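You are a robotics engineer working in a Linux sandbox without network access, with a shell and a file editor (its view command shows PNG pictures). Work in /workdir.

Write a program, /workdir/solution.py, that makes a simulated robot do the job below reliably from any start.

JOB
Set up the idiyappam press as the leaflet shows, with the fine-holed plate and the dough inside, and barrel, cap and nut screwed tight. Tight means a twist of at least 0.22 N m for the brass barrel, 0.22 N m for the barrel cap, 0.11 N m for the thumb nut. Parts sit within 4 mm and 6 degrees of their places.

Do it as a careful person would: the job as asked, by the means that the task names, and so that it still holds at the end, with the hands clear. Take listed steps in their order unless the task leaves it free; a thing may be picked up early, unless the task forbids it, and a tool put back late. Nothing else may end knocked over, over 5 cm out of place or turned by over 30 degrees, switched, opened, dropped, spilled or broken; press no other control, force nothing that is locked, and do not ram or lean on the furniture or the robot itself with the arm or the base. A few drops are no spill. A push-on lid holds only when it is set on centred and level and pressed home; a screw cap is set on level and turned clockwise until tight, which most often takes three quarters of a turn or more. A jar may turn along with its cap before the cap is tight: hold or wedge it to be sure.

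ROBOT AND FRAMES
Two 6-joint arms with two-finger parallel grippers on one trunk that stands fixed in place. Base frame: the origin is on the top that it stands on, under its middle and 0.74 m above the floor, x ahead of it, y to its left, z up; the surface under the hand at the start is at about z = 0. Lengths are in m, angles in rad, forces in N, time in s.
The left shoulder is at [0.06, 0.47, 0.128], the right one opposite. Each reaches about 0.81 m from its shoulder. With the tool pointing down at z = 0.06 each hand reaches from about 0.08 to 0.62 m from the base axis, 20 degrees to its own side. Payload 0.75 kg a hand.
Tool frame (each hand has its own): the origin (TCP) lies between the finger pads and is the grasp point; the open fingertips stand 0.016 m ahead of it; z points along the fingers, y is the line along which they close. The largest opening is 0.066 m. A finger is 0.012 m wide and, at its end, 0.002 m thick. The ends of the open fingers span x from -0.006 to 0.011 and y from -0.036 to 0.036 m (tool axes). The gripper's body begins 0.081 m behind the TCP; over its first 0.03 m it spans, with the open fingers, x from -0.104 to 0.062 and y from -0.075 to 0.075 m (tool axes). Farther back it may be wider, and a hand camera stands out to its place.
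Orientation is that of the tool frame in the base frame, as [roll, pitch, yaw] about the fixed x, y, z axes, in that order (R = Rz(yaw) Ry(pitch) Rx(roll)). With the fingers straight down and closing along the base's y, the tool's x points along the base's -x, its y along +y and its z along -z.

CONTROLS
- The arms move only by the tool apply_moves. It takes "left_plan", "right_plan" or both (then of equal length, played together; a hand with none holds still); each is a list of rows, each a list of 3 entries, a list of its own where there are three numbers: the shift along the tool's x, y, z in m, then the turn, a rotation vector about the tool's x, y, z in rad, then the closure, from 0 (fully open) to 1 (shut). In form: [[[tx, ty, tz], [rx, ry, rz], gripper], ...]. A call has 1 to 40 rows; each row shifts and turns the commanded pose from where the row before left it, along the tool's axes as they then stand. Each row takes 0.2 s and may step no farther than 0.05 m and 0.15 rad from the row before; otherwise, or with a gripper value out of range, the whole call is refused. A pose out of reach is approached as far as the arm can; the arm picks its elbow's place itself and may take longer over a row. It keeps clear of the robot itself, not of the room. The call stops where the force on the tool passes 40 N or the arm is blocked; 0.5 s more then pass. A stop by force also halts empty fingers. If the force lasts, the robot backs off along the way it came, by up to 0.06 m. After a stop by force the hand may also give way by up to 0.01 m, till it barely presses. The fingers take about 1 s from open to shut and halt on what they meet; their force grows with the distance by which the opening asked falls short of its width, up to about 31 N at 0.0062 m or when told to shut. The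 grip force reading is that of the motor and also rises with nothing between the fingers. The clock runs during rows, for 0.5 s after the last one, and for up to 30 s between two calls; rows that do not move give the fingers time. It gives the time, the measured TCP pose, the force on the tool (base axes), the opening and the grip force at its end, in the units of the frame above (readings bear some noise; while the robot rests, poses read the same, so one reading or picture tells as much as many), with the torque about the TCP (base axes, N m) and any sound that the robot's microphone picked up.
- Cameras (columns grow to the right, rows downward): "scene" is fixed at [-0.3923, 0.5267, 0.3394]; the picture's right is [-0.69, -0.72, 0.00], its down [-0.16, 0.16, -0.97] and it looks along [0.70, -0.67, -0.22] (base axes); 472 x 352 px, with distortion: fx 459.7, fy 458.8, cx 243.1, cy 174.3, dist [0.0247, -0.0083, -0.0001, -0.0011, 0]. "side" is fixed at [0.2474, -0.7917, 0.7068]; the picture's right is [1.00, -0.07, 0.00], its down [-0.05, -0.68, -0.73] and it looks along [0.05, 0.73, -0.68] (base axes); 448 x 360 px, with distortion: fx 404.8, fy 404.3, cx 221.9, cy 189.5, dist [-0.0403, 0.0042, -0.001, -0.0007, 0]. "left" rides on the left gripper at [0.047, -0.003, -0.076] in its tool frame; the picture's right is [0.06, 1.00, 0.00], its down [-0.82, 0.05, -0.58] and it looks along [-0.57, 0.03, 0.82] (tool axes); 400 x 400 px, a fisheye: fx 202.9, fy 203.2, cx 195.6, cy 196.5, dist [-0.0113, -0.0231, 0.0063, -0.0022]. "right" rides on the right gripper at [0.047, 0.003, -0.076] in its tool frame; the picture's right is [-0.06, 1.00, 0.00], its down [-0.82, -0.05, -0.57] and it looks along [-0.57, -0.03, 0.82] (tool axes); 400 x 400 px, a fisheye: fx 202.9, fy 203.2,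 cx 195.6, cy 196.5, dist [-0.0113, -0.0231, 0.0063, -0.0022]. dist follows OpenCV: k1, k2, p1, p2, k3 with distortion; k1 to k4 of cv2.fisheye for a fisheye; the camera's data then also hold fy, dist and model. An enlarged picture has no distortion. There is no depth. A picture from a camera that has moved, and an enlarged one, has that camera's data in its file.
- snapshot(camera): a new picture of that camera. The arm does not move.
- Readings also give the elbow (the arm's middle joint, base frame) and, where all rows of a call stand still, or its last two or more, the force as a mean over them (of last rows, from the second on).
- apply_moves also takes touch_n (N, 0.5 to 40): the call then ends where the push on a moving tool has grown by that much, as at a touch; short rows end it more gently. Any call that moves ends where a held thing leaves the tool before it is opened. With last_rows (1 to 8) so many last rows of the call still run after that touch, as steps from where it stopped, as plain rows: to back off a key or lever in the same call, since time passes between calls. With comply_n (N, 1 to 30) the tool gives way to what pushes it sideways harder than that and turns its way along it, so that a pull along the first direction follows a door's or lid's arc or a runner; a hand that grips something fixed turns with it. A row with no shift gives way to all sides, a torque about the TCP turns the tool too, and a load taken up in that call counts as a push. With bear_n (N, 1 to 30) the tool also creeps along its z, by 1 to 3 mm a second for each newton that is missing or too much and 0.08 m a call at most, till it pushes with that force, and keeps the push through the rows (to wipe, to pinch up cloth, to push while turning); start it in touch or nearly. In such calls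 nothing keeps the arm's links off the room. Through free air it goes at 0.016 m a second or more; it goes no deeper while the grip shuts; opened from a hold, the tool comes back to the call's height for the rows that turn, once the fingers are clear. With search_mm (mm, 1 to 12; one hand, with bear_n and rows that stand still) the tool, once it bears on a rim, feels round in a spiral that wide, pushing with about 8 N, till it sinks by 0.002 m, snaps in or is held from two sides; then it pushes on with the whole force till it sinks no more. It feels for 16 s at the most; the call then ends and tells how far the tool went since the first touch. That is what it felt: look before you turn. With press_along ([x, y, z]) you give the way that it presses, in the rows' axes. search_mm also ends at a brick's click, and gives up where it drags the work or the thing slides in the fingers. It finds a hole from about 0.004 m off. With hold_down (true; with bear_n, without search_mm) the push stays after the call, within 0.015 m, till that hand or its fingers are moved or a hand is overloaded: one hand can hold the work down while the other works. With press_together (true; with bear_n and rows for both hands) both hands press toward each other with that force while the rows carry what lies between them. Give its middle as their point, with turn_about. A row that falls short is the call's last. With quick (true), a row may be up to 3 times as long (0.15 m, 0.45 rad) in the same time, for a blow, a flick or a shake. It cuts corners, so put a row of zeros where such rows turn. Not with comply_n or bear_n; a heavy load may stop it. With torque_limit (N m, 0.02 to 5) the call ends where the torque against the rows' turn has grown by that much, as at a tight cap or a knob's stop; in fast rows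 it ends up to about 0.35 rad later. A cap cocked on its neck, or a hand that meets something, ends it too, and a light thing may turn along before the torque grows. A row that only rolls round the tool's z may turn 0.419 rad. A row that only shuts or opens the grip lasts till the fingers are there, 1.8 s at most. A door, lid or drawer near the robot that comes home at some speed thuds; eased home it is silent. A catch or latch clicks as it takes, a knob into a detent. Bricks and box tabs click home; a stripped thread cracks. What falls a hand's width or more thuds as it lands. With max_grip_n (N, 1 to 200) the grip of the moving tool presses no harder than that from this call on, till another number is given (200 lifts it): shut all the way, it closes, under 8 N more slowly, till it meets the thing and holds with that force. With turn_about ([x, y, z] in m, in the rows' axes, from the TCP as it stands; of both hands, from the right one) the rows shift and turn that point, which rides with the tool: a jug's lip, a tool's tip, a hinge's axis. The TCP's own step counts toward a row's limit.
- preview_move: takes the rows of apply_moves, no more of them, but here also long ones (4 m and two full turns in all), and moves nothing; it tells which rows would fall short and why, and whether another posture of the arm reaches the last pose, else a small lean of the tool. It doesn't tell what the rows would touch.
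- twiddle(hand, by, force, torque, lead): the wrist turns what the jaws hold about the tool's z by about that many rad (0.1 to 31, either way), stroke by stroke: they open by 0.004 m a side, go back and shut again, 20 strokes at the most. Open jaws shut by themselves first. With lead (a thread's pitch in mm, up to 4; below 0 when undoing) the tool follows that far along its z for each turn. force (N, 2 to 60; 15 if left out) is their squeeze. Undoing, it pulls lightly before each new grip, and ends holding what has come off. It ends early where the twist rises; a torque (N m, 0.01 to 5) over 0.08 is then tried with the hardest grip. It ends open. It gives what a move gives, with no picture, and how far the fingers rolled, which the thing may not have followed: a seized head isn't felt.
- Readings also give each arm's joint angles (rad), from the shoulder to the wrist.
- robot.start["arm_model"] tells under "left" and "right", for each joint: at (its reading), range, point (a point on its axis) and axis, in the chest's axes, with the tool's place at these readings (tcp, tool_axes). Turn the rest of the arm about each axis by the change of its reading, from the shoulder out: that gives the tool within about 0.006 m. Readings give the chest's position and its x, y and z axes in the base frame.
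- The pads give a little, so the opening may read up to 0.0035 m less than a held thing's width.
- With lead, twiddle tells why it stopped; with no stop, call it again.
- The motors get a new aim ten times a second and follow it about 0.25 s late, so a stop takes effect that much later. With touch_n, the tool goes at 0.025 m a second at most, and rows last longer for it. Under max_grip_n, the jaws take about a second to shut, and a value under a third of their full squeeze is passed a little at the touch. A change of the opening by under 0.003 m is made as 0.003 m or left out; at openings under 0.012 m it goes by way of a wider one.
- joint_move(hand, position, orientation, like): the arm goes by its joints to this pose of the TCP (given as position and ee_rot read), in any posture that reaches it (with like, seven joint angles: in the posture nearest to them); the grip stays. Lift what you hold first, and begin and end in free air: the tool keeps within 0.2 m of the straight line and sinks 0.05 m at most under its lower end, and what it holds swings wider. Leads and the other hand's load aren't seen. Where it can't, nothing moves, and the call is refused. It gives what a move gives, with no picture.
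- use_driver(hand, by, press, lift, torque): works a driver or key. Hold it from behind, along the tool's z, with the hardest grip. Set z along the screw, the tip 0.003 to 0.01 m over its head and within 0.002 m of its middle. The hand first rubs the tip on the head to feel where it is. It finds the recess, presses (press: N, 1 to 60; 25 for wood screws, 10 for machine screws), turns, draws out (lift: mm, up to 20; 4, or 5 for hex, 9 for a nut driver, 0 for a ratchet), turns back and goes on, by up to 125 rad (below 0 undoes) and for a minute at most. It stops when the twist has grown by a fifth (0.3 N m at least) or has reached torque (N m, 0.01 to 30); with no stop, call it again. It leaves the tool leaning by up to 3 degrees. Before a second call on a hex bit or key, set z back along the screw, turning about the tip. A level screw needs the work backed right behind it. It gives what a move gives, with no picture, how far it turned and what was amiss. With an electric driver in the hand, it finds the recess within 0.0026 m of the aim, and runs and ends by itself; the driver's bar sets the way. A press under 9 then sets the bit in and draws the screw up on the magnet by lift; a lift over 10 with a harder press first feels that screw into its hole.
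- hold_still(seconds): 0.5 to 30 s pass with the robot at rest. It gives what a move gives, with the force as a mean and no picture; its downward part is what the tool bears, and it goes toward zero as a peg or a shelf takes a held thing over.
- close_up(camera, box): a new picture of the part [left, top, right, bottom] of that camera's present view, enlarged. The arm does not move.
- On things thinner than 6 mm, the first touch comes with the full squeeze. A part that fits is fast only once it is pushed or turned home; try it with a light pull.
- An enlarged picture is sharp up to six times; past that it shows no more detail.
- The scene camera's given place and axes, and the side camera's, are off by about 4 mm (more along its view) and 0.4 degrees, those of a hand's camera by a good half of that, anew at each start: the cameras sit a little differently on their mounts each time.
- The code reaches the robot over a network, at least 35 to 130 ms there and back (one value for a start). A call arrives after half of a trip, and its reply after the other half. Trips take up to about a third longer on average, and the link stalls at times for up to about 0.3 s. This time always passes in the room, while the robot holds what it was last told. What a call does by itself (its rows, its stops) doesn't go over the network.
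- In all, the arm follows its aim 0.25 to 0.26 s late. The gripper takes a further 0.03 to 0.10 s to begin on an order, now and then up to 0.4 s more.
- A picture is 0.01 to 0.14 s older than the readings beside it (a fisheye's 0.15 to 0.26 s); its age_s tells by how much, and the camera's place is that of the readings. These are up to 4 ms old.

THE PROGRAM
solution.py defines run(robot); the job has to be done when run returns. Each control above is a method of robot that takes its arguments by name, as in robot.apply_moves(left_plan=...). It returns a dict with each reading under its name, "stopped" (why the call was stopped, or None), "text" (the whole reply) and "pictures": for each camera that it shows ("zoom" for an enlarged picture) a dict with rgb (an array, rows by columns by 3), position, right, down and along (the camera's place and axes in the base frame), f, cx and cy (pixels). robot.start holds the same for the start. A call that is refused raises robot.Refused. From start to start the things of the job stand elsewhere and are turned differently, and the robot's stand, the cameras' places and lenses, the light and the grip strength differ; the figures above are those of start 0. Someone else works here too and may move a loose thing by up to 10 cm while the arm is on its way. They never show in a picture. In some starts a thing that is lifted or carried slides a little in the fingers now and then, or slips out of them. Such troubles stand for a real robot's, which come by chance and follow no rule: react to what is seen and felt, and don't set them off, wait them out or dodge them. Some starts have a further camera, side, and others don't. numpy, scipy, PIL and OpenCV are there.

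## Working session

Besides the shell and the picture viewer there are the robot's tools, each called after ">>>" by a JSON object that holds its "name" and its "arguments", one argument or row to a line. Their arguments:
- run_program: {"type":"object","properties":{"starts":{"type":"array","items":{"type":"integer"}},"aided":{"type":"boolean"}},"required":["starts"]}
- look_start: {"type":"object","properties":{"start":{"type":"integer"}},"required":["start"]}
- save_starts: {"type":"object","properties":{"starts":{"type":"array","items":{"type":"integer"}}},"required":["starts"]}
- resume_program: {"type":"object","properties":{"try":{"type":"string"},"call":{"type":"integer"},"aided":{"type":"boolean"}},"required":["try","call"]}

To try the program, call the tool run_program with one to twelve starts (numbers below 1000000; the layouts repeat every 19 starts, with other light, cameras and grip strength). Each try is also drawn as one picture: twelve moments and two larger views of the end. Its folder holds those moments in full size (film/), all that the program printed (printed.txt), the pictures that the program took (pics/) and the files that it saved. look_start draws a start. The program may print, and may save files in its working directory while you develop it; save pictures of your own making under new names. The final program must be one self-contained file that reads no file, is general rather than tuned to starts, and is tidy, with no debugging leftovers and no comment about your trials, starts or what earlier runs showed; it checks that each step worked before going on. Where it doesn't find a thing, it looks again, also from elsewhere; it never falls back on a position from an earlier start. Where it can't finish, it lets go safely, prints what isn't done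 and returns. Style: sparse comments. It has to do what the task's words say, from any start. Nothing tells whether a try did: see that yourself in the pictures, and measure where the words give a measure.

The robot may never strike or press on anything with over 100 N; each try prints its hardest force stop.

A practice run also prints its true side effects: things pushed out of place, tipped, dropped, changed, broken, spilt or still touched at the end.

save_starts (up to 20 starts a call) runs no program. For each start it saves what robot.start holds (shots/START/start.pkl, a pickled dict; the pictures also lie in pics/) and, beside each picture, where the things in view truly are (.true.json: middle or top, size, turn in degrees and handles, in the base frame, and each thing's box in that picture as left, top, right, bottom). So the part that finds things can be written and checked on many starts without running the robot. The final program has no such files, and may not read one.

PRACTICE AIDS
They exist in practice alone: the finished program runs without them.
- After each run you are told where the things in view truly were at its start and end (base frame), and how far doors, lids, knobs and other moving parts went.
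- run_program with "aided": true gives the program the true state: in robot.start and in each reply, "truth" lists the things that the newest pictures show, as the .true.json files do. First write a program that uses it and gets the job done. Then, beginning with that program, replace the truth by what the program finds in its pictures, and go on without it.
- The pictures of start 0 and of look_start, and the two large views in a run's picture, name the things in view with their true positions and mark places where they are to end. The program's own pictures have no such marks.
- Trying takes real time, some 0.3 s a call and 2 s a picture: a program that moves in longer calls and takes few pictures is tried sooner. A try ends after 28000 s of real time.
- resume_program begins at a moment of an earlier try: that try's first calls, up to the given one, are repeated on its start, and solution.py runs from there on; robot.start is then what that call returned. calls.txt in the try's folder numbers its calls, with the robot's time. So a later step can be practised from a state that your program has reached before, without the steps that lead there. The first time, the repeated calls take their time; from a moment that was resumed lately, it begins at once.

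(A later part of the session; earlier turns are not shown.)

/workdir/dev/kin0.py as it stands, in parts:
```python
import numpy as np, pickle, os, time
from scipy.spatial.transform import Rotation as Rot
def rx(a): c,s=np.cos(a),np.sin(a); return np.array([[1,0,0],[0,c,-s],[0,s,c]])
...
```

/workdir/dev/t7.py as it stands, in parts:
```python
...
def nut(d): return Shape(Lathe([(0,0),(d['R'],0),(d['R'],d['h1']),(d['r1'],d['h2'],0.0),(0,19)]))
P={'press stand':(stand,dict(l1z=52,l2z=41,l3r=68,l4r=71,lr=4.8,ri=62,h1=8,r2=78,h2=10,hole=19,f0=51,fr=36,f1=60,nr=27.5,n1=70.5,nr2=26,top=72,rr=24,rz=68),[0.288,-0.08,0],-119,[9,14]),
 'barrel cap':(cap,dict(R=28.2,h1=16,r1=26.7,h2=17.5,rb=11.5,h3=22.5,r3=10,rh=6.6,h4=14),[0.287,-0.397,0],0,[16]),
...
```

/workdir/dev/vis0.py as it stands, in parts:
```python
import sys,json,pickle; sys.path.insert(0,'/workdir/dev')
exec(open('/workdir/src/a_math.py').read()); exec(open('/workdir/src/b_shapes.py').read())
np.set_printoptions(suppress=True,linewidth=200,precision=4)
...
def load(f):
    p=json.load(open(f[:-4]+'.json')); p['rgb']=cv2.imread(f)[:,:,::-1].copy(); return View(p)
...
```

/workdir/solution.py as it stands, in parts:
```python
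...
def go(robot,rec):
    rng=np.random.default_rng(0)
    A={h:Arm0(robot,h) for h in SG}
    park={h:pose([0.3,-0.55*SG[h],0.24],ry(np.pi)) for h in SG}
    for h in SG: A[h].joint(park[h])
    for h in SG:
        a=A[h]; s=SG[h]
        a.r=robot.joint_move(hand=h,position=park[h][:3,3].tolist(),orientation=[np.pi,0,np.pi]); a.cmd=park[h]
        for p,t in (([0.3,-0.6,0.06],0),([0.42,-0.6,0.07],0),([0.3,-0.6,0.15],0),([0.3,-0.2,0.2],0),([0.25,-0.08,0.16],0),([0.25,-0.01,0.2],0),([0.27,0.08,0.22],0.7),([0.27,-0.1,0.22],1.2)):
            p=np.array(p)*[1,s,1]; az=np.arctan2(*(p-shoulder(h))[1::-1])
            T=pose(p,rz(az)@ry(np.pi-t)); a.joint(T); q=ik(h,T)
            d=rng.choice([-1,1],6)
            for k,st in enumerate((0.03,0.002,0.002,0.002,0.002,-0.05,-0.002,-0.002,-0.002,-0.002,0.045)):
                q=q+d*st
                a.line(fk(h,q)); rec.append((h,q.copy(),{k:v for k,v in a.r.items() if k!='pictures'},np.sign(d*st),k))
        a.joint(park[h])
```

View /tmp/m.png

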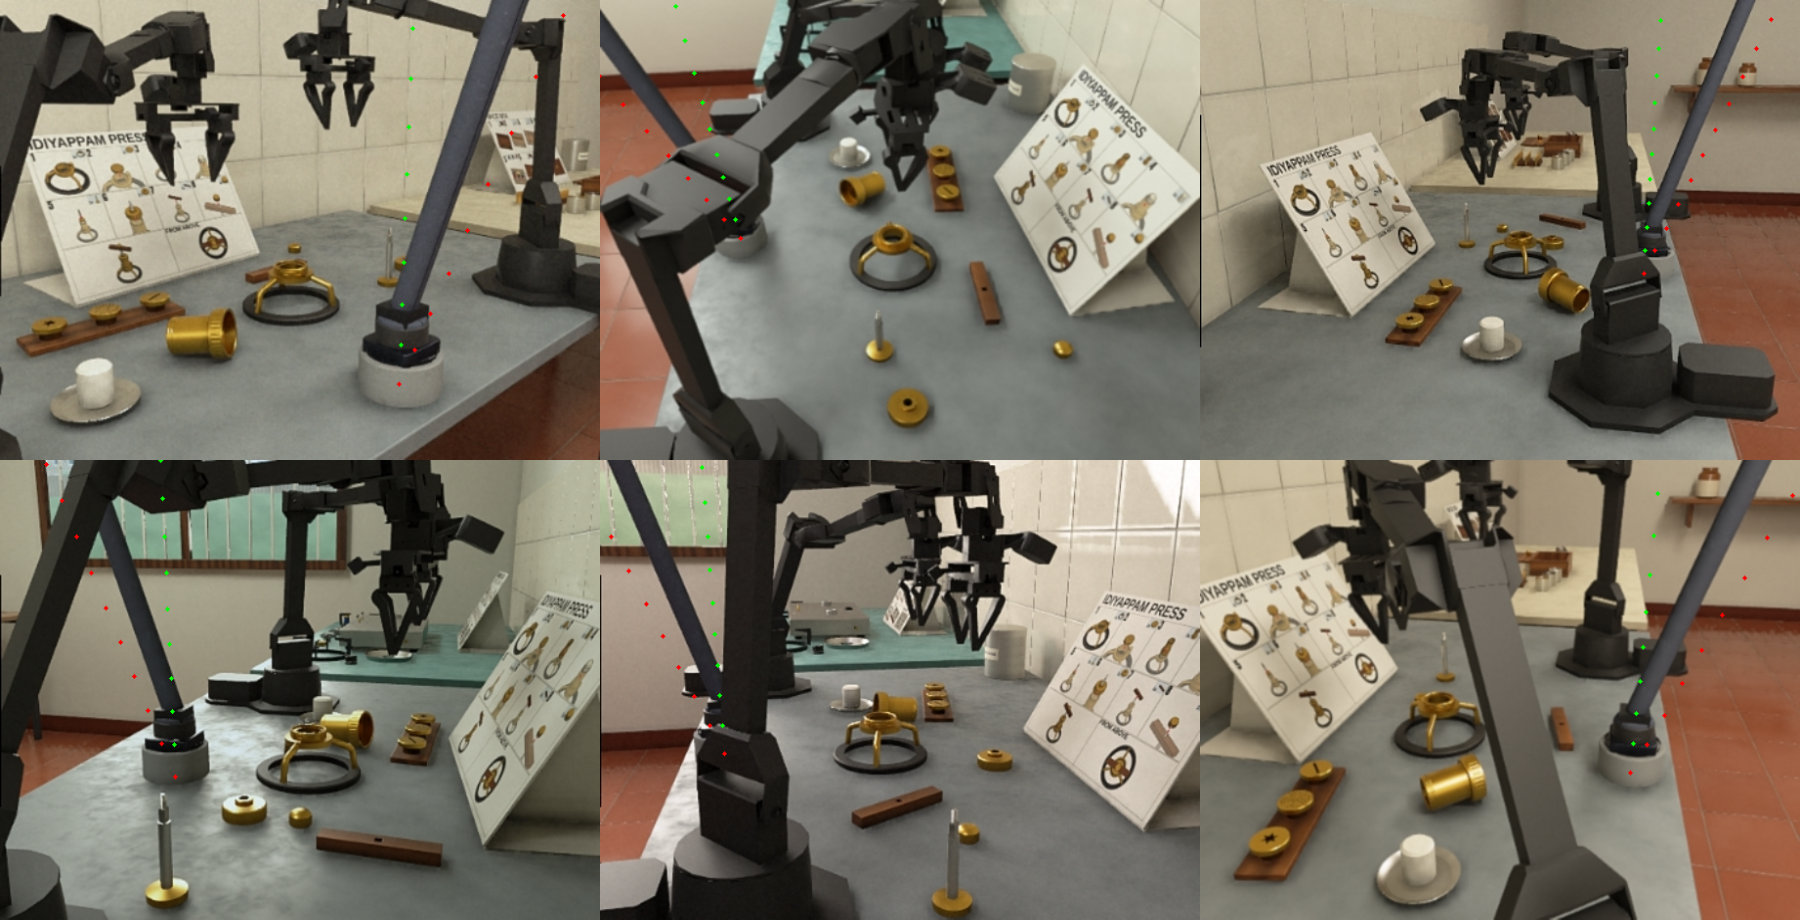

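```bash
cd /workdir && cat > src/a_math.py <<'E'
"""Sets up the idiyappam press: plate, barrel, dough, plunger, cap, handle and nut, in the leaflet's order.

Things are found and measured by fitting their shapes to the hand cameras' pictures. Poses are 4 x 4 matrices in
the base frame, in metres; shapes are written in millimetres.
"""
import itertools

import cv2
import numpy as np
from scipy.optimize import least_squares
from scipy.spatial.transform import Rotation

MM = 0.001
DEG = np.pi / 180
UP = np.array([0.0, 0.0, 1.0])
norm = np.linalg.norm


class Trouble(Exception):
    """A step did not work out."""


# ---------------------------------------------------------------- geometry

def rot_x(a):
    c, s = np.cos(a), np.sin(a)
    return np.array([[1, 0, 0], [0, c, -s], [0, s, c]])


def rot_y(a):
    c, s = np.cos(a), np.sin(a)
    return np.array([[c, 0, s], [0, 1, 0], [-s, 0, c]])


def rot_z(a):
    c, s = np.cos(a), np.sin(a)
    return np.array([[c, -s, 0], [s, c, 0], [0, 0, 1]])


def rot_exp(w):
    return cv2.Rodrigues(np.array(w, float))[0]


def rot_log(R):
    return Rotation.from_matrix(R).as_rotvec()


def pose(p=(0, 0, 0), R=None):
    T = np.eye(4)
    T[:3, 3] = p
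    if R is not None:
        T[:3, :3] = R
    return T


def spin(a):
    return pose(R=rot_z(a))


def inverse(T):
    R = T[:3, :3].T
    return pose(-R @ T[:3, 3], R)


def apply(T, P):
    return np.asarray(P) @ T[:3, :3].T + T[:3, 3]


def nudge(T, x):
    """Shifts T by x[:3] and turns it about its own origin by x[3:], both in the outer frame's axes."""
    return pose(T[:3, 3] + x[:3], rot_exp(x[3:]) @ T[:3, :3])


def gap(A, B):
    """The nudge that takes B to A."""
    return np.r_[A[:3, 3] - B[:3, 3], rot_log(A[:3, :3] @ B[:3, :3].T)]


def shifted(T, d):
    return pose(T[:3, 3] + d, T[:3, :3])


def backed(T, distance):
    return shifted(T, -distance * T[:3, 2])


def unit(v):
    return v / (norm(v, axis=-1, keepdims=True) + 1e-12)


def wrap(a, period=2 * np.pi):
    return (a + period / 2) % period - period / 2


def swing(a, b):
    """The least rotation that takes direction a to direction b."""
    w = np.cross(a, b)
    if norm(w) < 1e-9:
        return np.eye(3) if a @ b > 0 else rot_exp(np.pi * unit(np.cross(a, [0.3, 0.5, 0.8])))
    return rot_exp(unit(w) * np.arctan2(norm(w), a @ b))


def heading(v):
    return np.arctan2(v[1], v[0])


def lean(T):
    return np.arccos(np.clip(T[2, 2], -1, 1))


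def apart(A, B):
    return norm(A[:2, 3] - B[:2, 3])


def around(n):
    return np.arange(n) * 2 * np.pi / n


def line(A, B, step):
    """Poses on the straight way from A to B, without A."""
    d = gap(B, A)
    n = int(max(norm(d[:3]) / step, norm(d[3:]) / 0.12)) + 1
    return [nudge(A, d * k / n) for k in range(1, n + 1)]
E
cat > src/b_shapes.py <<'E'


# ---------------------------------------------------------------- shapes

def segment(a, b, normal, step):
    n = max(2, int(norm(b - a) / step))
    t = (np.arange(n)[:, None] + 0.5) / n
    return a + t * (b - a), np.tile(unit(b - a), (n, 1)), np.tile(normal, (n, 1)), np.ones(n)


def circle(radius, step):
    a = around(max(8, int(2 * np.pi * radius / step)))
    return np.c_[np.cos(a), np.sin(a), 0 * a]


class Lathe:
    """A body of revolution: a closed, anticlockwise outline of (r, z); a third entry weights a faint edge."""

    def __init__(self, outline):
        self.P = np.array([p[:2] for p in outline], float) * MM
        self.weight = np.array([p[2] if len(p) > 2 else 1.0 for p in outline]) * (self.P[:, 0] > 0)
        self.D = np.roll(self.P, -1, 0) - self.P
        self.N = unit(self.D[:, ::-1] * [1, -1])

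    def surface(self, step):
        rings = [p + t * d for p, d in zip(self.P, self.D) for t in np.arange(0, 1, step / norm(d))]
        return np.concatenate([r * circle(r, step) + z * UP for r, z in rings if r > 0])

    def edges(self, eye, step):
        out = []
        corner = unit(self.N + np.roll(self.N, 1, 0))
        for (r, z), (nr, nz), w in zip(self.P, corner, self.weight):
            if w > 0:
                e = circle(r, step)
                out.append((r * e + z * UP, np.cross(UP, e), nr * e + nz * UP, np.full(len(e), w)))
        for (r, z), (dr, dz), (nr, nz) in zip(self.P, self.D, self.N):
            k = (r * nr - nz * (eye[2] - z)) / (nr * np.hypot(eye[0], eye[1]) + 1e-12)
            if nr > 0.2 and abs(k) < 1 and abs(dz) > 2 * MM:
                for a in heading(eye) + np.arccos(k) * np.array([-1, 1]):
                    e = np.array([np.cos(a), np.sin(a), 0])
                    out.append(segment(r * e + z * UP, (r + dr) * e + (z + dz) * UP, nr * e + nz * UP, step))
        return out

    def hit(self, O, V):
        """How far along each ray O + t V it first meets the surface."""
        first = np.full(len(O), np.inf)
        a0, b0, c0 = (V[:, :2] ** 2).sum(1), (O[:, :2] * V[:, :2]).sum(1), (O[:, :2] ** 2).sum(1)
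        for (r, z), (dr, dz) in zip(self.P, self.D):
            if abs(dz) < 1e-7:
                t = (z - O[:, 2]) / (V[:, 2] + 1e-15)
                rr = c0 + t * (2 * b0 + t * a0)
                ok = (t > 0) & (rr >= min(r, r + dr) ** 2) & (rr <= max(r, r + dr) ** 2)
                first = np.where(ok, np.minimum(first, t), first)
            elif r > 0 or dr > 0:
                u, v = r + dr / dz * (O[:, 2] - z), dr / dz * V[:, 2]
                a, b, c = a0 - v * v + 1e-15, b0 - u * v, c0 - u * u
                disc = b * b - a * c
                for t in (-b + np.sqrt(np.maximum(disc, 0)) * np.array([[-1], [1]])) / a:
                    s = (O[:, 2] + t * V[:, 2] - z) / dz
                    first = np.where((disc > 0) & (t > 0) & (s >= 0) & (s <= 1), np.minimum(first, t), first)
        return first


class Block:
    """A box between two corners, with an optional square hole along z."""

    def __init__(self, low, high, hole=0.0):
        self.low, self.high, self.hole = np.array(low) * MM, np.array(high) * MM, hole * MM

    def surface(self, step):
        ticks = [np.linspace(a, b, int((b - a) / step) + 2) for a, b in zip(self.low, self.high)]
        return np.stack(np.meshgrid(*ticks), -1).reshape(-1, 3)

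    def edges(self, eye, step):
        out = []
        boxes = [(self.low, self.high, 1, step)]
        if self.hole:
            h = self.hole / 2
            boxes.append((np.array([-h, -h, self.low[2]]), np.array([h, h, self.high[2]]), -1, step / 2))
        for low, high, side, ds in boxes:
            for axis in range(3):
                for signs in itertools.product((-1, 1), repeat=2):
                    n = np.insert(np.array(signs, float), axis, 0)
                    a, b = np.where(n > 0, high, low), np.where(n < 0, low, high)
                    out.append(segment(a, b, unit(n * [side, side, 1]), ds))
        return out

    def hit(self, O, V):
        V = np.where(np.abs(V) < 1e-9, 1e-9, V)
        a, b = (self.low - O) / V, (self.high - O) / V
        enter, leave = np.maximum(np.minimum(a, b).max(1), 0), np.maximum(a, b).min(1)
        ok = leave > enter
        if self.hole:
            ends = [np.abs((O + t[:, None] * V)[:, :2]).max(1) < self.hole / 2 for t in (enter, leave)]
            ok &= ~(ends[0] & ends[1])
        return np.where(ok, enter, np.inf)


def rod(a, b, radius):
    a, b = np.array(a, float), np.array(b, float)
    length = norm(b - a)
    return Lathe([(0, 0), (radius, 0, 0), (radius, length, 0), (0, length)]), pose(a * MM, swing(UP, unit(b - a)))


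class Shape:
    """Solids, each alone or paired with its pose in the shape's frame."""

    def __init__(self, *solids, grain=9):
        self.solids = [s if isinstance(s, tuple) else (s, np.eye(4)) for s in solids]
        self.points = np.concatenate([apply(T, solid.surface(grain * MM)) for solid, T in self.solids])
        self.middle = (self.points.min(0) + self.points.max(0)) / 2
        self.radius = norm(self.points - self.middle, axis=1).max() + 2 * MM

    def edges(self, eye, step):
        """Points, tangents, outward normals and weights of the creases and outlines."""
        parts = []
        for solid, T in self.solids:
            R = T[:3, :3].T
            parts += [(apply(T, p), t @ R, n @ R, w) for p, t, n, w in solid.edges(apply(inverse(T), eye), step)]
        return [np.concatenate(column) for column in zip(*parts)]

    def hit(self, T, O, V):
        """The first hit along each ray, with the shape standing at T."""
        O, V = np.broadcast_to(apply(inverse(T), O), V.shape), V @ T[:3, :3]
        first = np.full(len(V), np.inf)
        near = norm(np.cross(self.middle - O, unit(V)), axis=1) < self.radius
        if near.any():
            first[near] = np.min([solid.hit(apply(inverse(S), O[near]), V[near] @ S[:3, :3])
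                                  for solid, S in self.solids], axis=0)
        return first
E
cat > src/c_things.py <<'E'


# ---------------------------------------------------------------- things

RING = Lathe([(62, 0), (80, 0), (80, 8, 0.5), (78, 10, 0.5), (62, 10)])
HEAD = Lathe([(19, 50), (36, 50), (36, 59), (27.5, 59, 0.3), (27.5, 70.5, 0.3), (26, 72, 0.3), (23.6, 72, 0.5),
              (23.6, 67, 0.5), (19, 67)])
LEGS = [rod(rot_z(a) @ upper, rot_z(a) @ lower, 4.9) for a in around(3) + np.pi / 2
        for upper, lower in (((37, 0, 52), (61, 0, 42.5)), ((68, 0, 31), (71, 0, 11)))]
PLATE = Lathe([(0, 0), (22, 0), (23, 1), (23, 7), (22, 8), (0, 8)])
BARREL = Lathe([(28.2, 0), (31.3, 0), (31.3, 18.3), (30, 19.3), (24.35, 19.3), (24.35, 79), (23.5, 80), (21.7, 80),
                (21.7, 15.7), (28.2, 15.7)])
DOUGH = Lathe([(0, 0), (16.5, 0), (19.5, 3), (19.5, 42, 0.6), (16.5, 45, 0.6), (0, 45)])
DISC = Lathe([(0, 0), (20.4, 0), (20.4, 8), (6, 11), (0, 11)])
STEM = [Lathe([(0, 11), (6, 11, 0), (6, 78), (0, 78)]), Block((-3.45, -3.45, 78), (3.45, 3.45, 91.4)),
        Lathe([(0, 91.4), (3, 91.4), (3, 103.5, 0.3), (2, 105), (0, 105)])]
CAP = Lathe([(25, 0), (28.5, 0), (28.5, 15.3), (27.1, 17.2), (12, 17.2), (12, 23), (11, 24), (6.6, 24), (6.6, 14),
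             (25, 14)])
HANDLE = Block((-70, -12, 0), (70, 12, 16), hole=8.25)
NUT = Lathe([(0, 0), (14.2, 0), (14.2, 12.5), (10, 16.7, 0), (0, 19)])
BOARD = Block((-117.5, -30, 0), (117.5, 30, 12))
SAUCER = Lathe([(0, 0), (30, 0, 0), (48, 9.5, 0.5), (47.5, 11), (30, 4.5, 0.3), (0, 4.5)])
SHEET = Block((-210, 0, 0), (210, 2, 326)), pose((0, -0.0965, 0), rot_x(-35.7 * DEG))


class Thing:
    """A thing on the table; patch is the part of it that has its colour, period its symmetry about its axis."""

    def __init__(self, name, colour, patch, others=(), period=0.0, grain=9):
        self.name, self.colour, self.period = name, colour, period
        self.patch, self.shape = Shape(*patch, grain=grain), Shape(*patch, *others, grain=grain)
        self.rests = [np.eye(4)]
        self.T = None

    def add_rests(self, *tilts):
        for tilt in tilts:
            T = pose(R=rot_y(tilt * DEG))
            middle = apply(T, self.shape.middle)
            self.rests.append(shifted(T, -np.r_[middle[:2], apply(T, self.shape.points)[:, 2].min()]))

    def centre(self, T=None):
        return apply(self.T if T is None else T, self.shape.middle)


class Part(Thing):
    """A thing that is handled: gripped across `width` at `height` on its axis, and ending `seat` above the table."""

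    def __init__(self, name, colour, patch, others=(), *, seat, width, height, tips, squeeze=200, period=0.0,
                 screwed=False, tilts=()):
        super().__init__(name, colour, patch, others, period)
        self.seat, self.width, self.height, self.tips = seat * MM, width * MM, height * MM, tips * MM
        self.squeeze, self.screwed = squeeze, screwed
        self.add_rests(*tilts)
E
cat > src/d_view.py <<'E'


# ---------------------------------------------------------------- pictures

# Convex pieces of the finger on the +y side, y counted from its pad.
FINGER = [np.array(piece) * MM for piece in (
    [(9.2, 0, 16), (-0.7, 0, 16), (9.2, 2, 16), (-0.7, 2, 16), (20, 8, -37), (20, 20, -37), (-34, 12, -53)],
    [(22, 8, -40), (26, 8, -50), (26, 30, -50), (24, 30, -60), (24, 8, -60), (20, 30, -37), (-34, 12, -53),
     (-13, 6, -71), (10, 30, -71)])]


def colour_masks(rgb):
    hue, saturation, value = cv2.split(cv2.cvtColor(rgb.astype(np.float32) / 255, cv2.COLOR_RGB2HSV))
    coloured = (saturation > 0.45) & (value > 0.12)
    return {"brass": coloured & (hue > 30) & (hue < 65), "wood": coloured & (hue > 5) & (hue <= 30)}


class View:
    """A hand camera's picture, with the arm's joint angles and opening at that time."""

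    def __init__(self, picture, arm):
        self.rgb, self.arm, self.q, self.width = picture["rgb"], arm, arm.q, arm.width
        self.size = np.array(self.rgb.shape[1::-1])
        self.focal = np.array([picture["f"], picture.get("fy", picture["f"])])
        self.middle = np.array([picture["cx"], picture["cy"]])
        self.fisheye = np.array(picture["dist"]) if picture.get("model") == "fisheye" else None
        lab = cv2.cvtColor(self.rgb.astype(np.float32) / 255, cv2.COLOR_RGB2Lab)
        self.lab = cv2.GaussianBlur(lab, (0, 0), 0.7)
        self.gx, self.gy = cv2.Scharr(self.lab, -1, 1, 0) / 32, cv2.Scharr(self.lab, -1, 0, 1) / 32
        self.place()

    def place(self):
        """Sets the camera's pose and the mask of usable pixels from the arm's present calibration."""
        self.tool = self.arm.tool_at(self.q)
        self.T = self.tool @ self.arm.mount
        self.eye = self.T[:3, 3]
        free = np.ones(self.rgb.shape[:2], np.uint8)
        for piece, side in itertools.product(FINGER, (-1, 1)):
            corners = (piece + [0, self.width / 2, 0]) * [1, side, 1]
            uv = self.project(apply(self.tool, corners))
            cv2.fillConvexPoly(free, cv2.convexHull(np.clip(uv, -3e4, 3e4).astype(np.int32)), 0)
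        free = cv2.erode(free, np.ones((3, 3), np.uint8), iterations=int(2 + self.focal[0] / 100))
        self.free = free > 0
        if self.fisheye is not None:
            rows, columns = np.indices(free.shape)
            self.free &= (np.hypot(columns - self.middle[0], rows - self.middle[1]) < 205) & (rows < 340)

    def project(self, P):
        P = (P - self.eye) @ self.T[:3, :3]
        if self.fisheye is None:
            return cv2.multiply(P[:, :2] / np.maximum(P[:, 2:], MM), 1) * self.focal + self.middle
        r = np.hypot(P[:, 0], P[:, 1]) + 1e-12
        angle = np.minimum(np.arctan2(r, P[:, 2]), 1.5)
        bent = angle * np.polyval(np.r_[self.fisheye[::-1], 1], angle ** 2)
        return P[:, :2] * (bent / r)[:, None] * self.focal + self.middle

    def rays(self, uv):
        xy = (uv - self.middle) / self.focal
        if self.fisheye is not None:
            xy = cv2.fisheye.undistortPoints(xy[None], np.eye(3), self.fisheye)[0]
        return unit(np.c_[xy, np.ones(len(xy))]) @ self.T[:3, :3].T

    def usable(self, uv):
        inside = ((uv > 3) & (uv < self.size - 4)).all(1)
        u, v = np.where(inside[:, None], uv, 0).round().astype(int).T
        return inside & self.free[v, u]

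    def edges_near(self, P, tangents, reach):
        """For each point, the offsets and strengths of the picture's edges that run along its tangent."""
        uv = self.project(P)
        along = unit(self.project(P + tangents * 1e-4) - uv)
        across = along[:, ::-1] * [1, -1]
        d = np.arange(-reach, reach + 0.1, 0.5)
        gx = gy = 0
        for k in (-1.2, 0, 1.2):
            where = (uv[:, None] + d[:, None] * across[:, None] + k * along[:, None]).astype(np.float32)
            gx = gx + cv2.remap(self.gx, where, None, cv2.INTER_CUBIC) / 3
            gy = gy + cv2.remap(self.gy, where, None, cv2.INTER_CUBIC) / 3
        slope, stray = (norm(gx * e[:, 0, None, None] + gy * e[:, 1, None, None], axis=2) for e in (across, along))
        a, b, c = slope[:, :-2], slope[:, 1:-1], slope[:, 2:]
        peak = np.where((b > a) & (b >= c) & (b > 2 * stray[:, 1:-1]), b, 0)
        offset = d[1:-1] + 0.25 * (a - c) / np.minimum(a - 2 * b + c, -1e-6)
        best = np.argsort(-peak, 1)[:, :4]
        peak = np.take_along_axis(peak, best, 1)
        return uv, across, np.take_along_axis(offset, best, 1), peak ** 2 / (peak ** 2 + 4)

    def visible_edges(self, shape, T, hiders):
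        step = 5 * norm(apply(T, shape.middle) - self.eye) / self.focal[0]
        X, tangents, normals, weights = shape.edges(apply(inverse(T), self.eye), step)
        P = apply(T, X + 0.15 * MM * normals)
        seen = self.usable(self.project(P))
        for other, S in [(shape, T), *hiders]:
            seen[seen] = other.hit(S, P[seen], self.eye - P[seen]) > 1
        return X[seen], tangents[seen], weights[seen]


class Fit:
    """Moves a shape till its edges lie on those in the views; spread is how far it may stray from the guess."""

    def __init__(self, views, shape, guess, spread, hiders=(), blurs=(6, 4, 2.5, 1.5, 1, 0.8)):
        self.T, self.quality, self.count = guess, 0.0, 0
        prior = np.diag(1 / np.square(spread))
        for blur in blurs:
            found = []
            for view in views:
                X, tangents, weights = view.visible_edges(shape, self.T, hiders)
                if len(X) > 5:
                    near = view.edges_near(apply(self.T, X), tangents @ self.T[:3, :3].T, int(2.5 * blur + 2))
                    found.append((view, X, weights, *near))
            if not found:
                self.quality = 0.0
                return
            for _ in range(6):
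                J, miss, trust, weights = (np.concatenate(c) for c in zip(*(self.pull(blur, *f) for f in found)))
                weighted = J * (trust * weights / blur ** 2)[:, None]
                self.information = J.T @ weighted
                step = np.linalg.solve(self.information + prior, weighted.T @ miss + prior @ gap(guess, self.T))
                self.T = nudge(self.T, step)
            self.quality, self.count = trust @ weights / weights.sum(), len(weights)

    def pull(self, blur, view, X, weights, uv, across, offsets, strengths):
        P = apply(self.T, X)
        now = view.project(P)
        miss = offsets - ((now - uv) * across).sum(1)[:, None]
        vote = strengths * np.exp(-0.5 * (miss / blur) ** 2)
        total = vote.sum(1)
        G = np.stack([((view.project(P + e * 1e-5) - now) * across).sum(1) / 1e-5 for e in np.eye(3)], 1)
        J = np.c_[G, np.cross(P - self.T[:3, 3], G)]
        return J, (vote * miss).sum(1) / (total + 1e-9), total / (total + 0.15), weights
E
sed -i 's/return cv2.multiply(P\[:, :2\] \/ np.maximum(P\[:, 2:\], MM), 1) \* self.focal/return P[:, :2] \/ np.maximum(P[:, 2:], MM) * self.focal/' src/d_view.py
cat > src/e_arm.py <<'E'


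# ---------------------------------------------------------------- arms

UPPER_ARM, FOREARM, HAND, ELBOW_BEND = 0.3059, 0.300, 0.1997, 0.196
JOINT_LOW = np.array([-1.3, -1.75, 0.45, -2.98, 0.15, -2.98])
JOINT_HIGH = np.array([1.322, 1.17, 3.0, 2.98, 2.16, 2.98])
SLACK = np.array([0.025, 0.05, 0.2, 0.12, 0.12, 0.12])
OPENING = 0.066
DOWN = rot_y(np.pi)


def camera_pose(picture):
    axes = np.array([picture["right"], picture["down"], picture["along"]]).T
    return pose(picture["position"], Rotation.from_matrix(axes).as_matrix())


class Arm:
    """One arm. Joint angles are as read; tool poses are true ones, by way of the calibration."""

    def __init__(self, robot, side):
        self.robot, self.side, self.sign = robot, side, 1 if side == "right" else -1
        self.shoulder = np.array([0.06, -0.47 * self.sign, 0.128])
        self.offsets, self.flange = np.zeros(6), np.eye(4)
        self.aim = None
        self.lead, self.trim = np.zeros(6), np.zeros(6)
        self.closure, self.load, self.in_hand = 0.0, None, None
        self.note(robot.start)
        self.lens = robot.start["pictures"][side]
        self.mount = inverse(self.tool) @ camera_pose(self.lens)

    def chain(self, q):
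        """Elbow, wrist and tool pose at the joint angles q."""
        base = rot_z(self.sign * q[0])
        fore = base @ rot_y(q[1] + q[2])
        elbow = self.shoulder + UPPER_ARM * (base @ rot_y(q[1] + ELBOW_BEND))[:, 2]
        wrist = elbow + FOREARM * fore[:, 2]
        R = fore @ rot_z(self.sign * q[3]) @ rot_y(q[4]) @ rot_z(self.sign * q[5])
        return elbow, wrist, pose(wrist + HAND * R[:, 2], R)

    def angles(self, T):
        w = T[:3, 3] - HAND * T[:3, 2] - self.shoulder
        c = np.clip((w @ w - UPPER_ARM ** 2 - FOREARM ** 2) / (2 * UPPER_ARM * FOREARM), -1, 1)
        bend = np.arccos(c)
        rise = np.arctan2(np.hypot(w[0], w[1]), w[2]) - np.arctan2(FOREARM * np.sin(bend), UPPER_ARM + FOREARM * c)
        M = (rot_z(heading(w)) @ rot_y(rise + bend)).T @ T[:3, :3]
        return np.array([self.sign * heading(w), rise - ELBOW_BEND, bend + ELBOW_BEND,
                         self.sign * heading(M[:, 2]), lean(M), self.sign * np.arctan2(M[2, 1], -M[2, 0])])

    def tool_at(self, q):
        return self.chain(q + self.offsets)[2] @ self.flange

    def reach(self, T, slack=1.0):
        """The joint angles for the tool pose T, or None."""
        q = self.angles(T @ inverse(self.flange)) - self.offsets
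        return q if ((q > JOINT_LOW + slack * SLACK) & (q < JOINT_HIGH - slack * SLACK)).all() else None

    def note(self, reply):
        self.reply = reply
        R = Rotation.from_euler("xyz", reply[self.side + "_ee_rot"]).as_matrix()
        self.q = self.angles(pose(reply[self.side + "_position"], R))
        self.tool = self.tool_at(self.q)
        self.width = reply[self.side + "_gripper_width"]
        if self.load:
            self.load.T = self.tool @ self.in_hand

    def pull(self, q):
        """How far the command has to lie beyond q to make up for sag and friction."""
        fore = FOREARM * np.sin(q[1] + q[2])
        span = fore + UPPER_ARM * np.sin(q[1] + ELBOW_BEND)
        sag = np.array([0, -38 * span, -27 * fore, 0, 0, 0])
        friction = np.array([2.5, 3 + 22 * abs(span), 5.2, 2.5, 2.8, 2])
        return (sag + friction * self.lead) * 1e-3 + self.trim

    def take_aim(self):
        """Puts the commanded pose, unknown after a stop or a press, where the arm stands."""
        self.lead = np.zeros(6)
        q = self.q + self.pull(self.q)
        self.aim = self.chain(q)[2]
        self.note(self.robot.joint_move(
            hand=self.side, position=self.aim[:3, 3].tolist(), like=np.insert(q, 2, 0).tolist(),
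            orientation=Rotation.from_matrix(self.aim[:3, :3]).as_euler("xyz").tolist()))

    def play(self, steps, **options):
        """Plays steps in the tool's frame; tells whether the call was stopped."""
        rows = [[S[:3, 3].tolist(), rot_log(S[:3, :3]).tolist(), self.closure] for S in steps]
        for i in range(0, len(rows), 40):
            self.note(self.robot.apply_moves(**{self.side + "_plan": rows[i:i + 40]}, **options))
            if self.reply["stopped"] or "out of reach" in self.reply["text"]:
                self.aim = None
                return True
        if "bear_n" in options:
            self.aim = None
        return False

    def follow(self, path, rest=0, free=True):
        if self.aim is None:
            self.take_aim()
        steps, last = [], self.q
        for q in path:
            self.lead = np.clip(self.lead + (q - last) / 0.002, -1, 1)
            last = q
            for aim in line(self.aim, self.chain(q + self.pull(q))[2], 0.048):
                steps.append(inverse(self.aim) @ aim)
                self.aim = aim
        if self.play(steps + [np.eye(4)] * rest):
            raise Trouble(f"the {self.side} arm was stopped on its way")
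        if free:
            self.trim += 0.3 * np.clip(last - self.q, -0.02, 0.02)

    def slide(self, T, step=0.015, **options):
        """Moves the tool straight to T."""
        path = [self.reach(S, 0) for S in line(self.tool, T, step)]
        if any(q is None for q in path) or np.abs(np.diff([self.q] + path, axis=0)).max() > 0.6:
            raise Trouble(f"the {self.side} arm cannot go straight to its place")
        self.follow(path, **options)

    def settle(self, T, within, tries=6):
        """Moves to T and corrects till the tool is that near to it, sideways."""
        for _ in range(tries):
            self.slide(T)
            miss = gap(T, self.tool)
            if norm(miss[:3] * [1, 1, 0.5]) < within:
                break

    def open_to(self, width, rest=0):
        self.closure = float(np.clip(1 - width / OPENING, 0, 1))
        self.play([np.eye(4)] * (1 + rest))

    def snapshot(self):
        return View(self.robot.snapshot(camera=self.side)["pictures"][self.side], self)

    def close_up(self, points, border):
        """An enlarged picture of the points and a border round them."""
        whole = View(self.lens, self)
        uv = whole.project(points)
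        border = border * whole.focal[0] / norm(points.mean(0) - whole.eye)
        low = np.clip(uv.min(0) - border, 0, whole.size - 30)
        high = np.clip(uv.max(0) + border, low + 30, whole.size)
        reply = self.robot.close_up(camera=self.side, box=[int(v) for v in (*low, *high)])
        return View(reply["pictures"]["zoom"], self)
E
cat > src/f_room.py <<'E'


# ---------------------------------------------------------------- keeping clear

FINGER_BOXES = np.array([[(-7, 0, 6), (12, 4, 15)], [(-15, 0, -12), (15, 10, 6)], [(-27, 1, -35), (21, 19, -12)],
                         [(-38, 4, -81), (29, 34, -35)]]) * MM
BODY_BOXES = np.array([[(-110, -80, -115), (66, 80, -77)], [(-125, -80, -165), (66, 80, -115)],
                       [(30, -25, -95), (72, 25, -60)]]) * MM
BODY_CORNERS = np.array([c for box in BODY_BOXES for c in itertools.product(*box.T)])
BODY_POINTS = Shape(*(Block(*box / MM) for box in BODY_BOXES), grain=30).points
POST = Shape(rod((0, 0, 0), (0, 0, 50), 52), rod((0, 0, 50), (0, 0, 110), 38), rod((0, 0, 100), (-190, 0, 600), 22),
             grain=18).points
PEDESTAL = Shape(rod((0, 0, 0), (0, 0, 15), 105), rod((0, 0, 15), (0, 0, 90), 68), grain=22).points
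LINK_RADIUS = 0.045


def box_distance(P, boxes):
    if not len(P):
        return 1.0
    outside = np.maximum(np.maximum(boxes[:, 0] - P[:, None], P[:, None] - boxes[:, 1]), 0)
    return np.sqrt((outside ** 2).sum(2).min())


def link_distance(P, a, b):
    t = np.clip((P - a) @ (b - a) / ((b - a) @ (b - a)), 0, 1)
    return norm(P - a - t[:, None] * (b - a), axis=1).min() - LINK_RADIUS


def arm_points(arm):
    elbow, wrist, T = arm.chain(arm.q)
    joints = [arm.shoulder, elbow, wrist, backed(T, 0.16)[:3, 3]]
    links = [rod(a / MM, b / MM, LINK_RADIUS / MM) for a, b in zip(joints, joints[1:])]
    fingers = [(c + [0, arm.width / 2, 0]) * [1, side, 1] for c in FINGER for side in (-1, 1)]
    return np.r_[Shape(*links, grain=35).points, apply(arm.tool, np.concatenate([BODY_POINTS, *fingers]))]


class Room:
    """What one arm has to keep clear of."""

    def __init__(self, arm, other, things, wall):
        self.arm, self.wall = arm, wall
        fixed = [POST, PEDESTAL + arm.shoulder * [1, 1, 0], PEDESTAL + other.shoulder * [1, 1, 0]]
        self.robot_points = np.concatenate([*fixed[::2], arm_points(other)])
        self.points = np.concatenate([fixed[1], self.robot_points] + [apply(t.T, t.shape.points) for t in things])

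    def hand_gap(self, T, width):
        P = (self.points - T[:3, 3]) @ T[:3, :3]
        P = P[(np.abs(P - [-0.025, 0, -0.07]) < [0.14, 0.125, 0.135]).all(1)]
        beside = np.c_[P[:, 0], np.abs(P[:, 1]) - width / 2, P[:, 2]]
        body = apply(T, BODY_CORNERS)
        tips = apply(T, np.concatenate(FINGER) + [0, width / 2, 0]), apply(T, -np.abs(FINGER[0][:2] * [0, 0, 0]))
        lowest = apply(T, np.concatenate(FINGER) * [1, 0, 1])[:, 2].min() - abs(T[2, 1]) * (width / 2 + 3 * MM)
        return min(box_distance(P, BODY_BOXES), box_distance(beside, FINGER_BOXES), lowest + 2 * MM,
                   body[:, 2].min(), self.wall - body[:, 0].max(), 0.04)

    def load_gap(self, shape, T):
        P = (self.points - T[:3, 3]) @ T[:3, :3]
        P = P[norm(P - shape.middle, axis=1) < shape.radius + 0.04]
        return min(shape.distance(P), 0.04)

    def gap(self, q, width, in_hand=None):
        """The least distance from the arm at q, and what it carries, to anything else."""
        elbow, wrist, _ = self.arm.chain(q)
        T = self.arm.tool_at(q)
        least = min(self.hand_gap(T, width), link_distance(self.points, elbow, wrist),
                    link_distance(self.points, wrist, backed(T, 0.16)[:3, 3]))
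        if in_hand is not None:
            shape, S = self.arm.load.shape, T @ in_hand
            least = min(least, self.load_gap(shape, S), apply(S, shape.points)[:, 2].min())
        return least

    def raised(self, q, height):
        """A posture like q with the tool at least that high, drawn in toward the shoulder where it has to be."""
        T = self.arm.tool_at(q)
        inward = unit((self.arm.shoulder - T[:3, 3]) * [1, 1, 0])
        for pull_in in (0, 0.03, 0.07, 0.12):
            higher = self.arm.reach(shifted(T, max(height - T[2, 3], 0) * UP + pull_in * inward), 0.3)
            if higher is not None and np.abs(higher - q).max() < 1.2:
                return higher
        return q

    def spaced(self, corners, step):
        path = []
        for a, b in zip(corners, corners[1:]):
            middle = self.arm.chain((a + b) / 2)[2]
            d = np.abs(gap(self.arm.chain(a)[2], middle)) + np.abs(gap(self.arm.chain(b)[2], middle))
            n = int(max(norm(d[:3]) / step, norm(d[3:]) / 0.11, np.abs(b - a).max() / 0.14)) + 1
            if np.abs(b - a).max() > 1e-6:
                path += [a + (b - a) * k / n for k in range(1, n + 1)]
        return path or [corners[-1]]

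    def route(self, goal):
        """The clearest of some ways to the posture goal."""
        arm = self.arm
        start, measure = arm.q, lambda q: self.gap(q, arm.width, arm.in_hand)
        ends = min(measure(start), measure(goal))
        ways = [[start, goal]]
        for height in (0.1, 0.14, 0.18, 0.22, 0.26, 0.3):
            ways.append([start, self.raised(start, height), self.raised(goal, height), goal])
        for a, b in [way[1:3] for way in ways[3::2]]:
            drawn_in = [np.r_[q[0], -0.35, 1.75, 0, 1.74, q[5]] for q in (a, b)]
            ways += [[start, a, drawn_in[0], b, goal], [start, a, drawn_in[1], b, goal],
                     [start, a, *drawn_in, b, goal]]
        best, best_gap = None, min(0.006, 0.5 * ends)
        for way in ways:
            path = self.spaced(way, 0.03 if arm.load else 0.04)
            least = 1.0
            for q in self.spaced(way, 0.015):
                near_end = min(np.abs(q - start).max(), np.abs(q - goal).max())
                least = min(least, measure(q) + max(0.02 - ends, 0) * max(1 - near_end / 0.12, 0))
                if least <= best_gap:
                    break
            else:
                best, best_gap = path, least
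                if least > 0.018:
                    break
        if best is None:
            raise Trouble(f"there is no clear way for the {arm.side} arm")
        return best
E
python3 - <<'E'
import re
p='/workdir/src/f_room.py'; s=open(p).read()
s=s.replace("        tips = apply(T, np.concatenate(FINGER) + [0, width / 2, 0]), apply(T, -np.abs(FINGER[0][:2] * [0, 0, 0]))\n","")
s=s.replace('''        fixed = [POST, PEDESTAL + arm.shoulder * [1, 1, 0], PEDESTAL + other.shoulder * [1, 1, 0]]
        self.robot_points = np.concatenate([*fixed[::2], arm_points(other)])
        self.points = np.concatenate([fixed[1], self.robot_points] + [apply(t.T, t.shape.points) for t in things])
''','''        robot = [POST, arm_points(other)] + [PEDESTAL + a.shoulder * [1, 1, 0] for a in (arm, other)]
        self.points = np.concatenate(robot + [apply(thing.T, thing.shape.points) for thing in things])
''')
s=s.replace("return min(shape.distance(P), 0.04)","return min(shape.tree.query(P)[0].min(initial=1) - 2 * MM, 0.04)")
open(p,'w').write(s)
p='/workdir/src/b_shapes.py'; s=open(p).read()
s=s.replace("axis=1).max() + 2 * MM\n","axis=1).max() + 2 * MM\n        self.tree = KDTree(self.points)\n")
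open(p,'w').write(s)
p='/workdir/src/a_math.py'; s=open(p).read()
s=s.replace("from scipy.spatial.transform","from scipy.spatial import KDTree\nfrom scipy.spatial.transform")
open(p,'w').write(s)
E
cat > dev/build.py <<'E'
import sys,glob
s=''.join(open(f).read() for f in sorted(glob.glob('/workdir/src/*.py')))
for f in sys.argv[1:]: s+='\n\n'+open(f).read()
open('/workdir/solution.py','w').write(s); compile(s,'solution.py','exec'); print(len(s.split('\n')),'lines')
E
cat > dev/o_log.py <<'E'
import pickle, os, time
np.set_printoptions(suppress=True,linewidth=200,precision=2)
class Log:
    def __init__(s,robot): s.r=robot; s.log=[]; s.start=robot.start; s.Refused=robot.Refused; s.truth={}; s._add('start',{},robot.start)
    def _add(s,n,k,r):
        d={a:b for a,b in r.items() if a!='pictures'}; d['pictures']={}
        for t in r.get('truth') or []: s.truth[t['name']]=t
        for c,p in r.get('pictures',{}).items():
            f=sorted((x for x in os.listdir('pics') if x.endswith('_'+c+'.png')),key=lambda x:int(x.split('_')[0]))
            d['pictures'][c]=dict({a:b for a,b in p.items() if a!='rgb'},file=f[-1] if f else None); p['file']=f[-1] if f else None
        s.log.append((n,k,d))
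    def __getattr__(s,n):
        def f(**k):
            try: r=getattr(s.r,n)(**k)
            except s.Refused as e: print('REFUSED',n,e); raise
            s._add(n,k,r); return r
        return f
    def save(s): pickle.dump(s.log,open('log.pkl','wb'))
E
cat > dev/o_survey.py <<'E'
def run(robot):
    robot=Log(robot); rec=[]
    try: go(robot,rec)
    finally: robot.save(); pickle.dump((rec,robot.truth),open('rec.pkl','wb'))
def go(robot,rec):
    A=[Arm(robot,'left'),Arm(robot,'right')]
    def travel(a,T):
        q=a.reach(T); a.follow(Room(a,A[1-A.index(a)],[],0.62).route(q),rest=2)
        e=gap(T,a.tool); print(a.side,(e[:3]*1e3).round(1),end='; ')
    def keep(a,kind): rec.append((a.side,kind,a.q,a.width,robot.log[-1][2]['pictures']))
    park=lambda a:pose((0.3,-0.5*a.sign,0.25),DOWN)
    for a in A: travel(a,park(a))
    tr=robot.truth['press stand']; c=np.r_[tr['centre'][:2],0.03]
    for a in A:
        for w in (0.066,0.02):
            a.open_to(w,rest=2)
            a.close_up(apply(a.tool,np.array([[x,y*(w/2+0.004),z] for x,z in((0.01,0.016),(-0.012,-0.01),(0.014,-0.01)) for y in(-1,1)])),0.008); keep(a,'fingers')
        a.open_to(0.066)
        for x,y in((0.36,0.36),(0.31,0.13),(0.17,0.2)):
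            travel(a,pose((x,-y*a.sign,0.25),DOWN)); a.snapshot(); keep(a,'survey')
        pool=[]; az=heading(c-a.shoulder)
        for tilt,turn,roll,d in itertools.product((0.0,0.35,0.7),(-1.2,-0.6,0,0.6,1.2),around(8),(0.17,0.22)):
            T=backed(pose(c,rot_z(az+turn)@rot_y(np.pi-tilt)@rot_z(roll))@pose((-0.045,0,0)),d); q=a.reach(T)
            if q is not None and T[2,3]>0.16 and apply(T,BODY_CORNERS)[:,0].max()<0.47 and Room(a,A[1-A.index(a)],[],0.62).gap(q,0.066)>0.03 if q is not None and False else (q is not None and T[2,3]>0.16 and T[0,3]<0.4 and T[0,3]>0.12): pool.append(q)
        pool=np.array(pool); W=np.array([2,2,2,1.5,1.5,0.5]); sel=[pool[np.argmin(norm((pool-a.q)*W,axis=1))]]
        while len(sel)<8: sel.append(pool[np.argmax(np.min([norm((pool-s)*W,axis=1) for s in sel],0))])
        for q in sorted(sel,key=lambda q:q[5]):
            try: travel(a,a.tool_at(q))
            except Trouble as e: print(e); continue
            a.close_up(c+np.r_[circle(0.08,0.05)*0.08-0.03*UP,[0.04*UP]],0.02); keep(a,'stand')
        travel(a,park(a))
E
python3 dev/build.py dev/o_log.py dev/o_survey.py
```

```text
749 lines
```

>>> {"name": "run_program", "arguments": {
  "starts": [19],
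  "aided": true
}}

```text
start 19: the program ran to its end; ended at 108 s after 60 calls; force stops 0; side effects: none; picture: runs/010_start19/film.png
truly, at the start (base frame, m): press stand middle [0.288, -0.08, 0.036], turned -119.0 degrees; fine-holed plate middle [0.416, 0.177, 0.026], turned -92.0 degrees; dough roll middle [0.211, 0.283, 0.027], turned -58.0 degrees; brass plunger middle [0.253, -0.29, 0.053], turned 158.0 degrees; cross handle middle [0.437, -0.178, 0.008], turned -89.0 degrees; brass barrel middle [0.24, 0.124, 0.029], turned 37.0 degrees; barrel cap middle [0.287, -0.397, 0.012], turned 59.0 degrees; thumb nut middle [0.536, -0.312, 0.01], turned -102.0 degrees; slotted plate middle [0.413, 0.097, 0.026], turned -62.0 degrees; plate rest middle [0.416, 0.177, 0.011], turned -92.0 degrees; star plate middle [0.418, 0.257, 0.026], turned -92.0 degrees; steel saucer middle [0.211, 0.283, 0.006], turned -58.0 degrees; leaflet middle [0.645, -0.022, 0.133], turned -84.0 degrees
truly, at the end (base frame, m): press stand middle [0.288, -0.08, 0.036], turned -119.0 degrees; fine-holed plate middle [0.416, 0.177, 0.026], turned -92.0 degrees; dough roll middle [0.211, 0.283, 0.027], turned -58.0 degrees; brass plunger middle [0.253, -0.29, 0.053], turned 158.0 degrees; cross handle middle [0.437, -0.178, 0.008], turned -89.0 degrees; brass barrel middle [0.24, 0.124, 0.029], turned 37.0 degrees; barrel cap middle [0.287, -0.397, 0.012], turned 59.0 degrees; thumb nut middle [0.536, -0.312, 0.01], turned -102.0 degrees; steel saucer middle [0.211, 0.283, 0.006], turned -58.0 degrees; star plate middle [0.418, 0.257, 0.026], turned -92.0 degrees; plate rest middle [0.416, 0.177, 0.011], turned -92.0 degrees; steel canister middle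 [0.69, 0.52, 0.068], turned -76.0 degrees
left [-0.7 -0.4 -1.6]; right [-0.6  1.3 -0.4]; left [-1.1 -0.1  3.3]; left [1.5 1.3 0.8]; left [ 1.1 -0.2 -2. ]; left [ 0.9 -0.9  1.5]; left [-0.8 -2.   1.4]; left [-0.1  1.1 -0.4]; left [-0.1  0.6  1.4]; left [-1.8 -1.1  0.1]; left [ 0.6  0.5 -0.6]; left [-1.4 -2.   0.7]; left [1.3 0.7 0.2]; left [-1.8  2.9 -2. ]; right [ 0.  -0.4  0.4]; right [ 0.9 -0.1  0.1]; right [-1.3 -1.3  0.2]; right [0.7 0.9 0.5]; right [1.4 0.3 0.8]; right [ 0.4 -0.6  0. ]; right [ 0.3  0.2 -0.4]; right [-0.1 -0.4  0.2]; right [0.1 1.2 0.6]; right [ 1.1 -1.9 -0.9]; right [ 0.4  0.9 -1.4]; right [ 0.8 -0.4 -1. ];
```

```bash
cd /workdir && sed -i "s/^        e=gap(T,a.tool); print.*$//" dev/o_survey.py && python3 dev/build.py dev/o_log.py dev/o_survey.py
```

```text
749 lines
```

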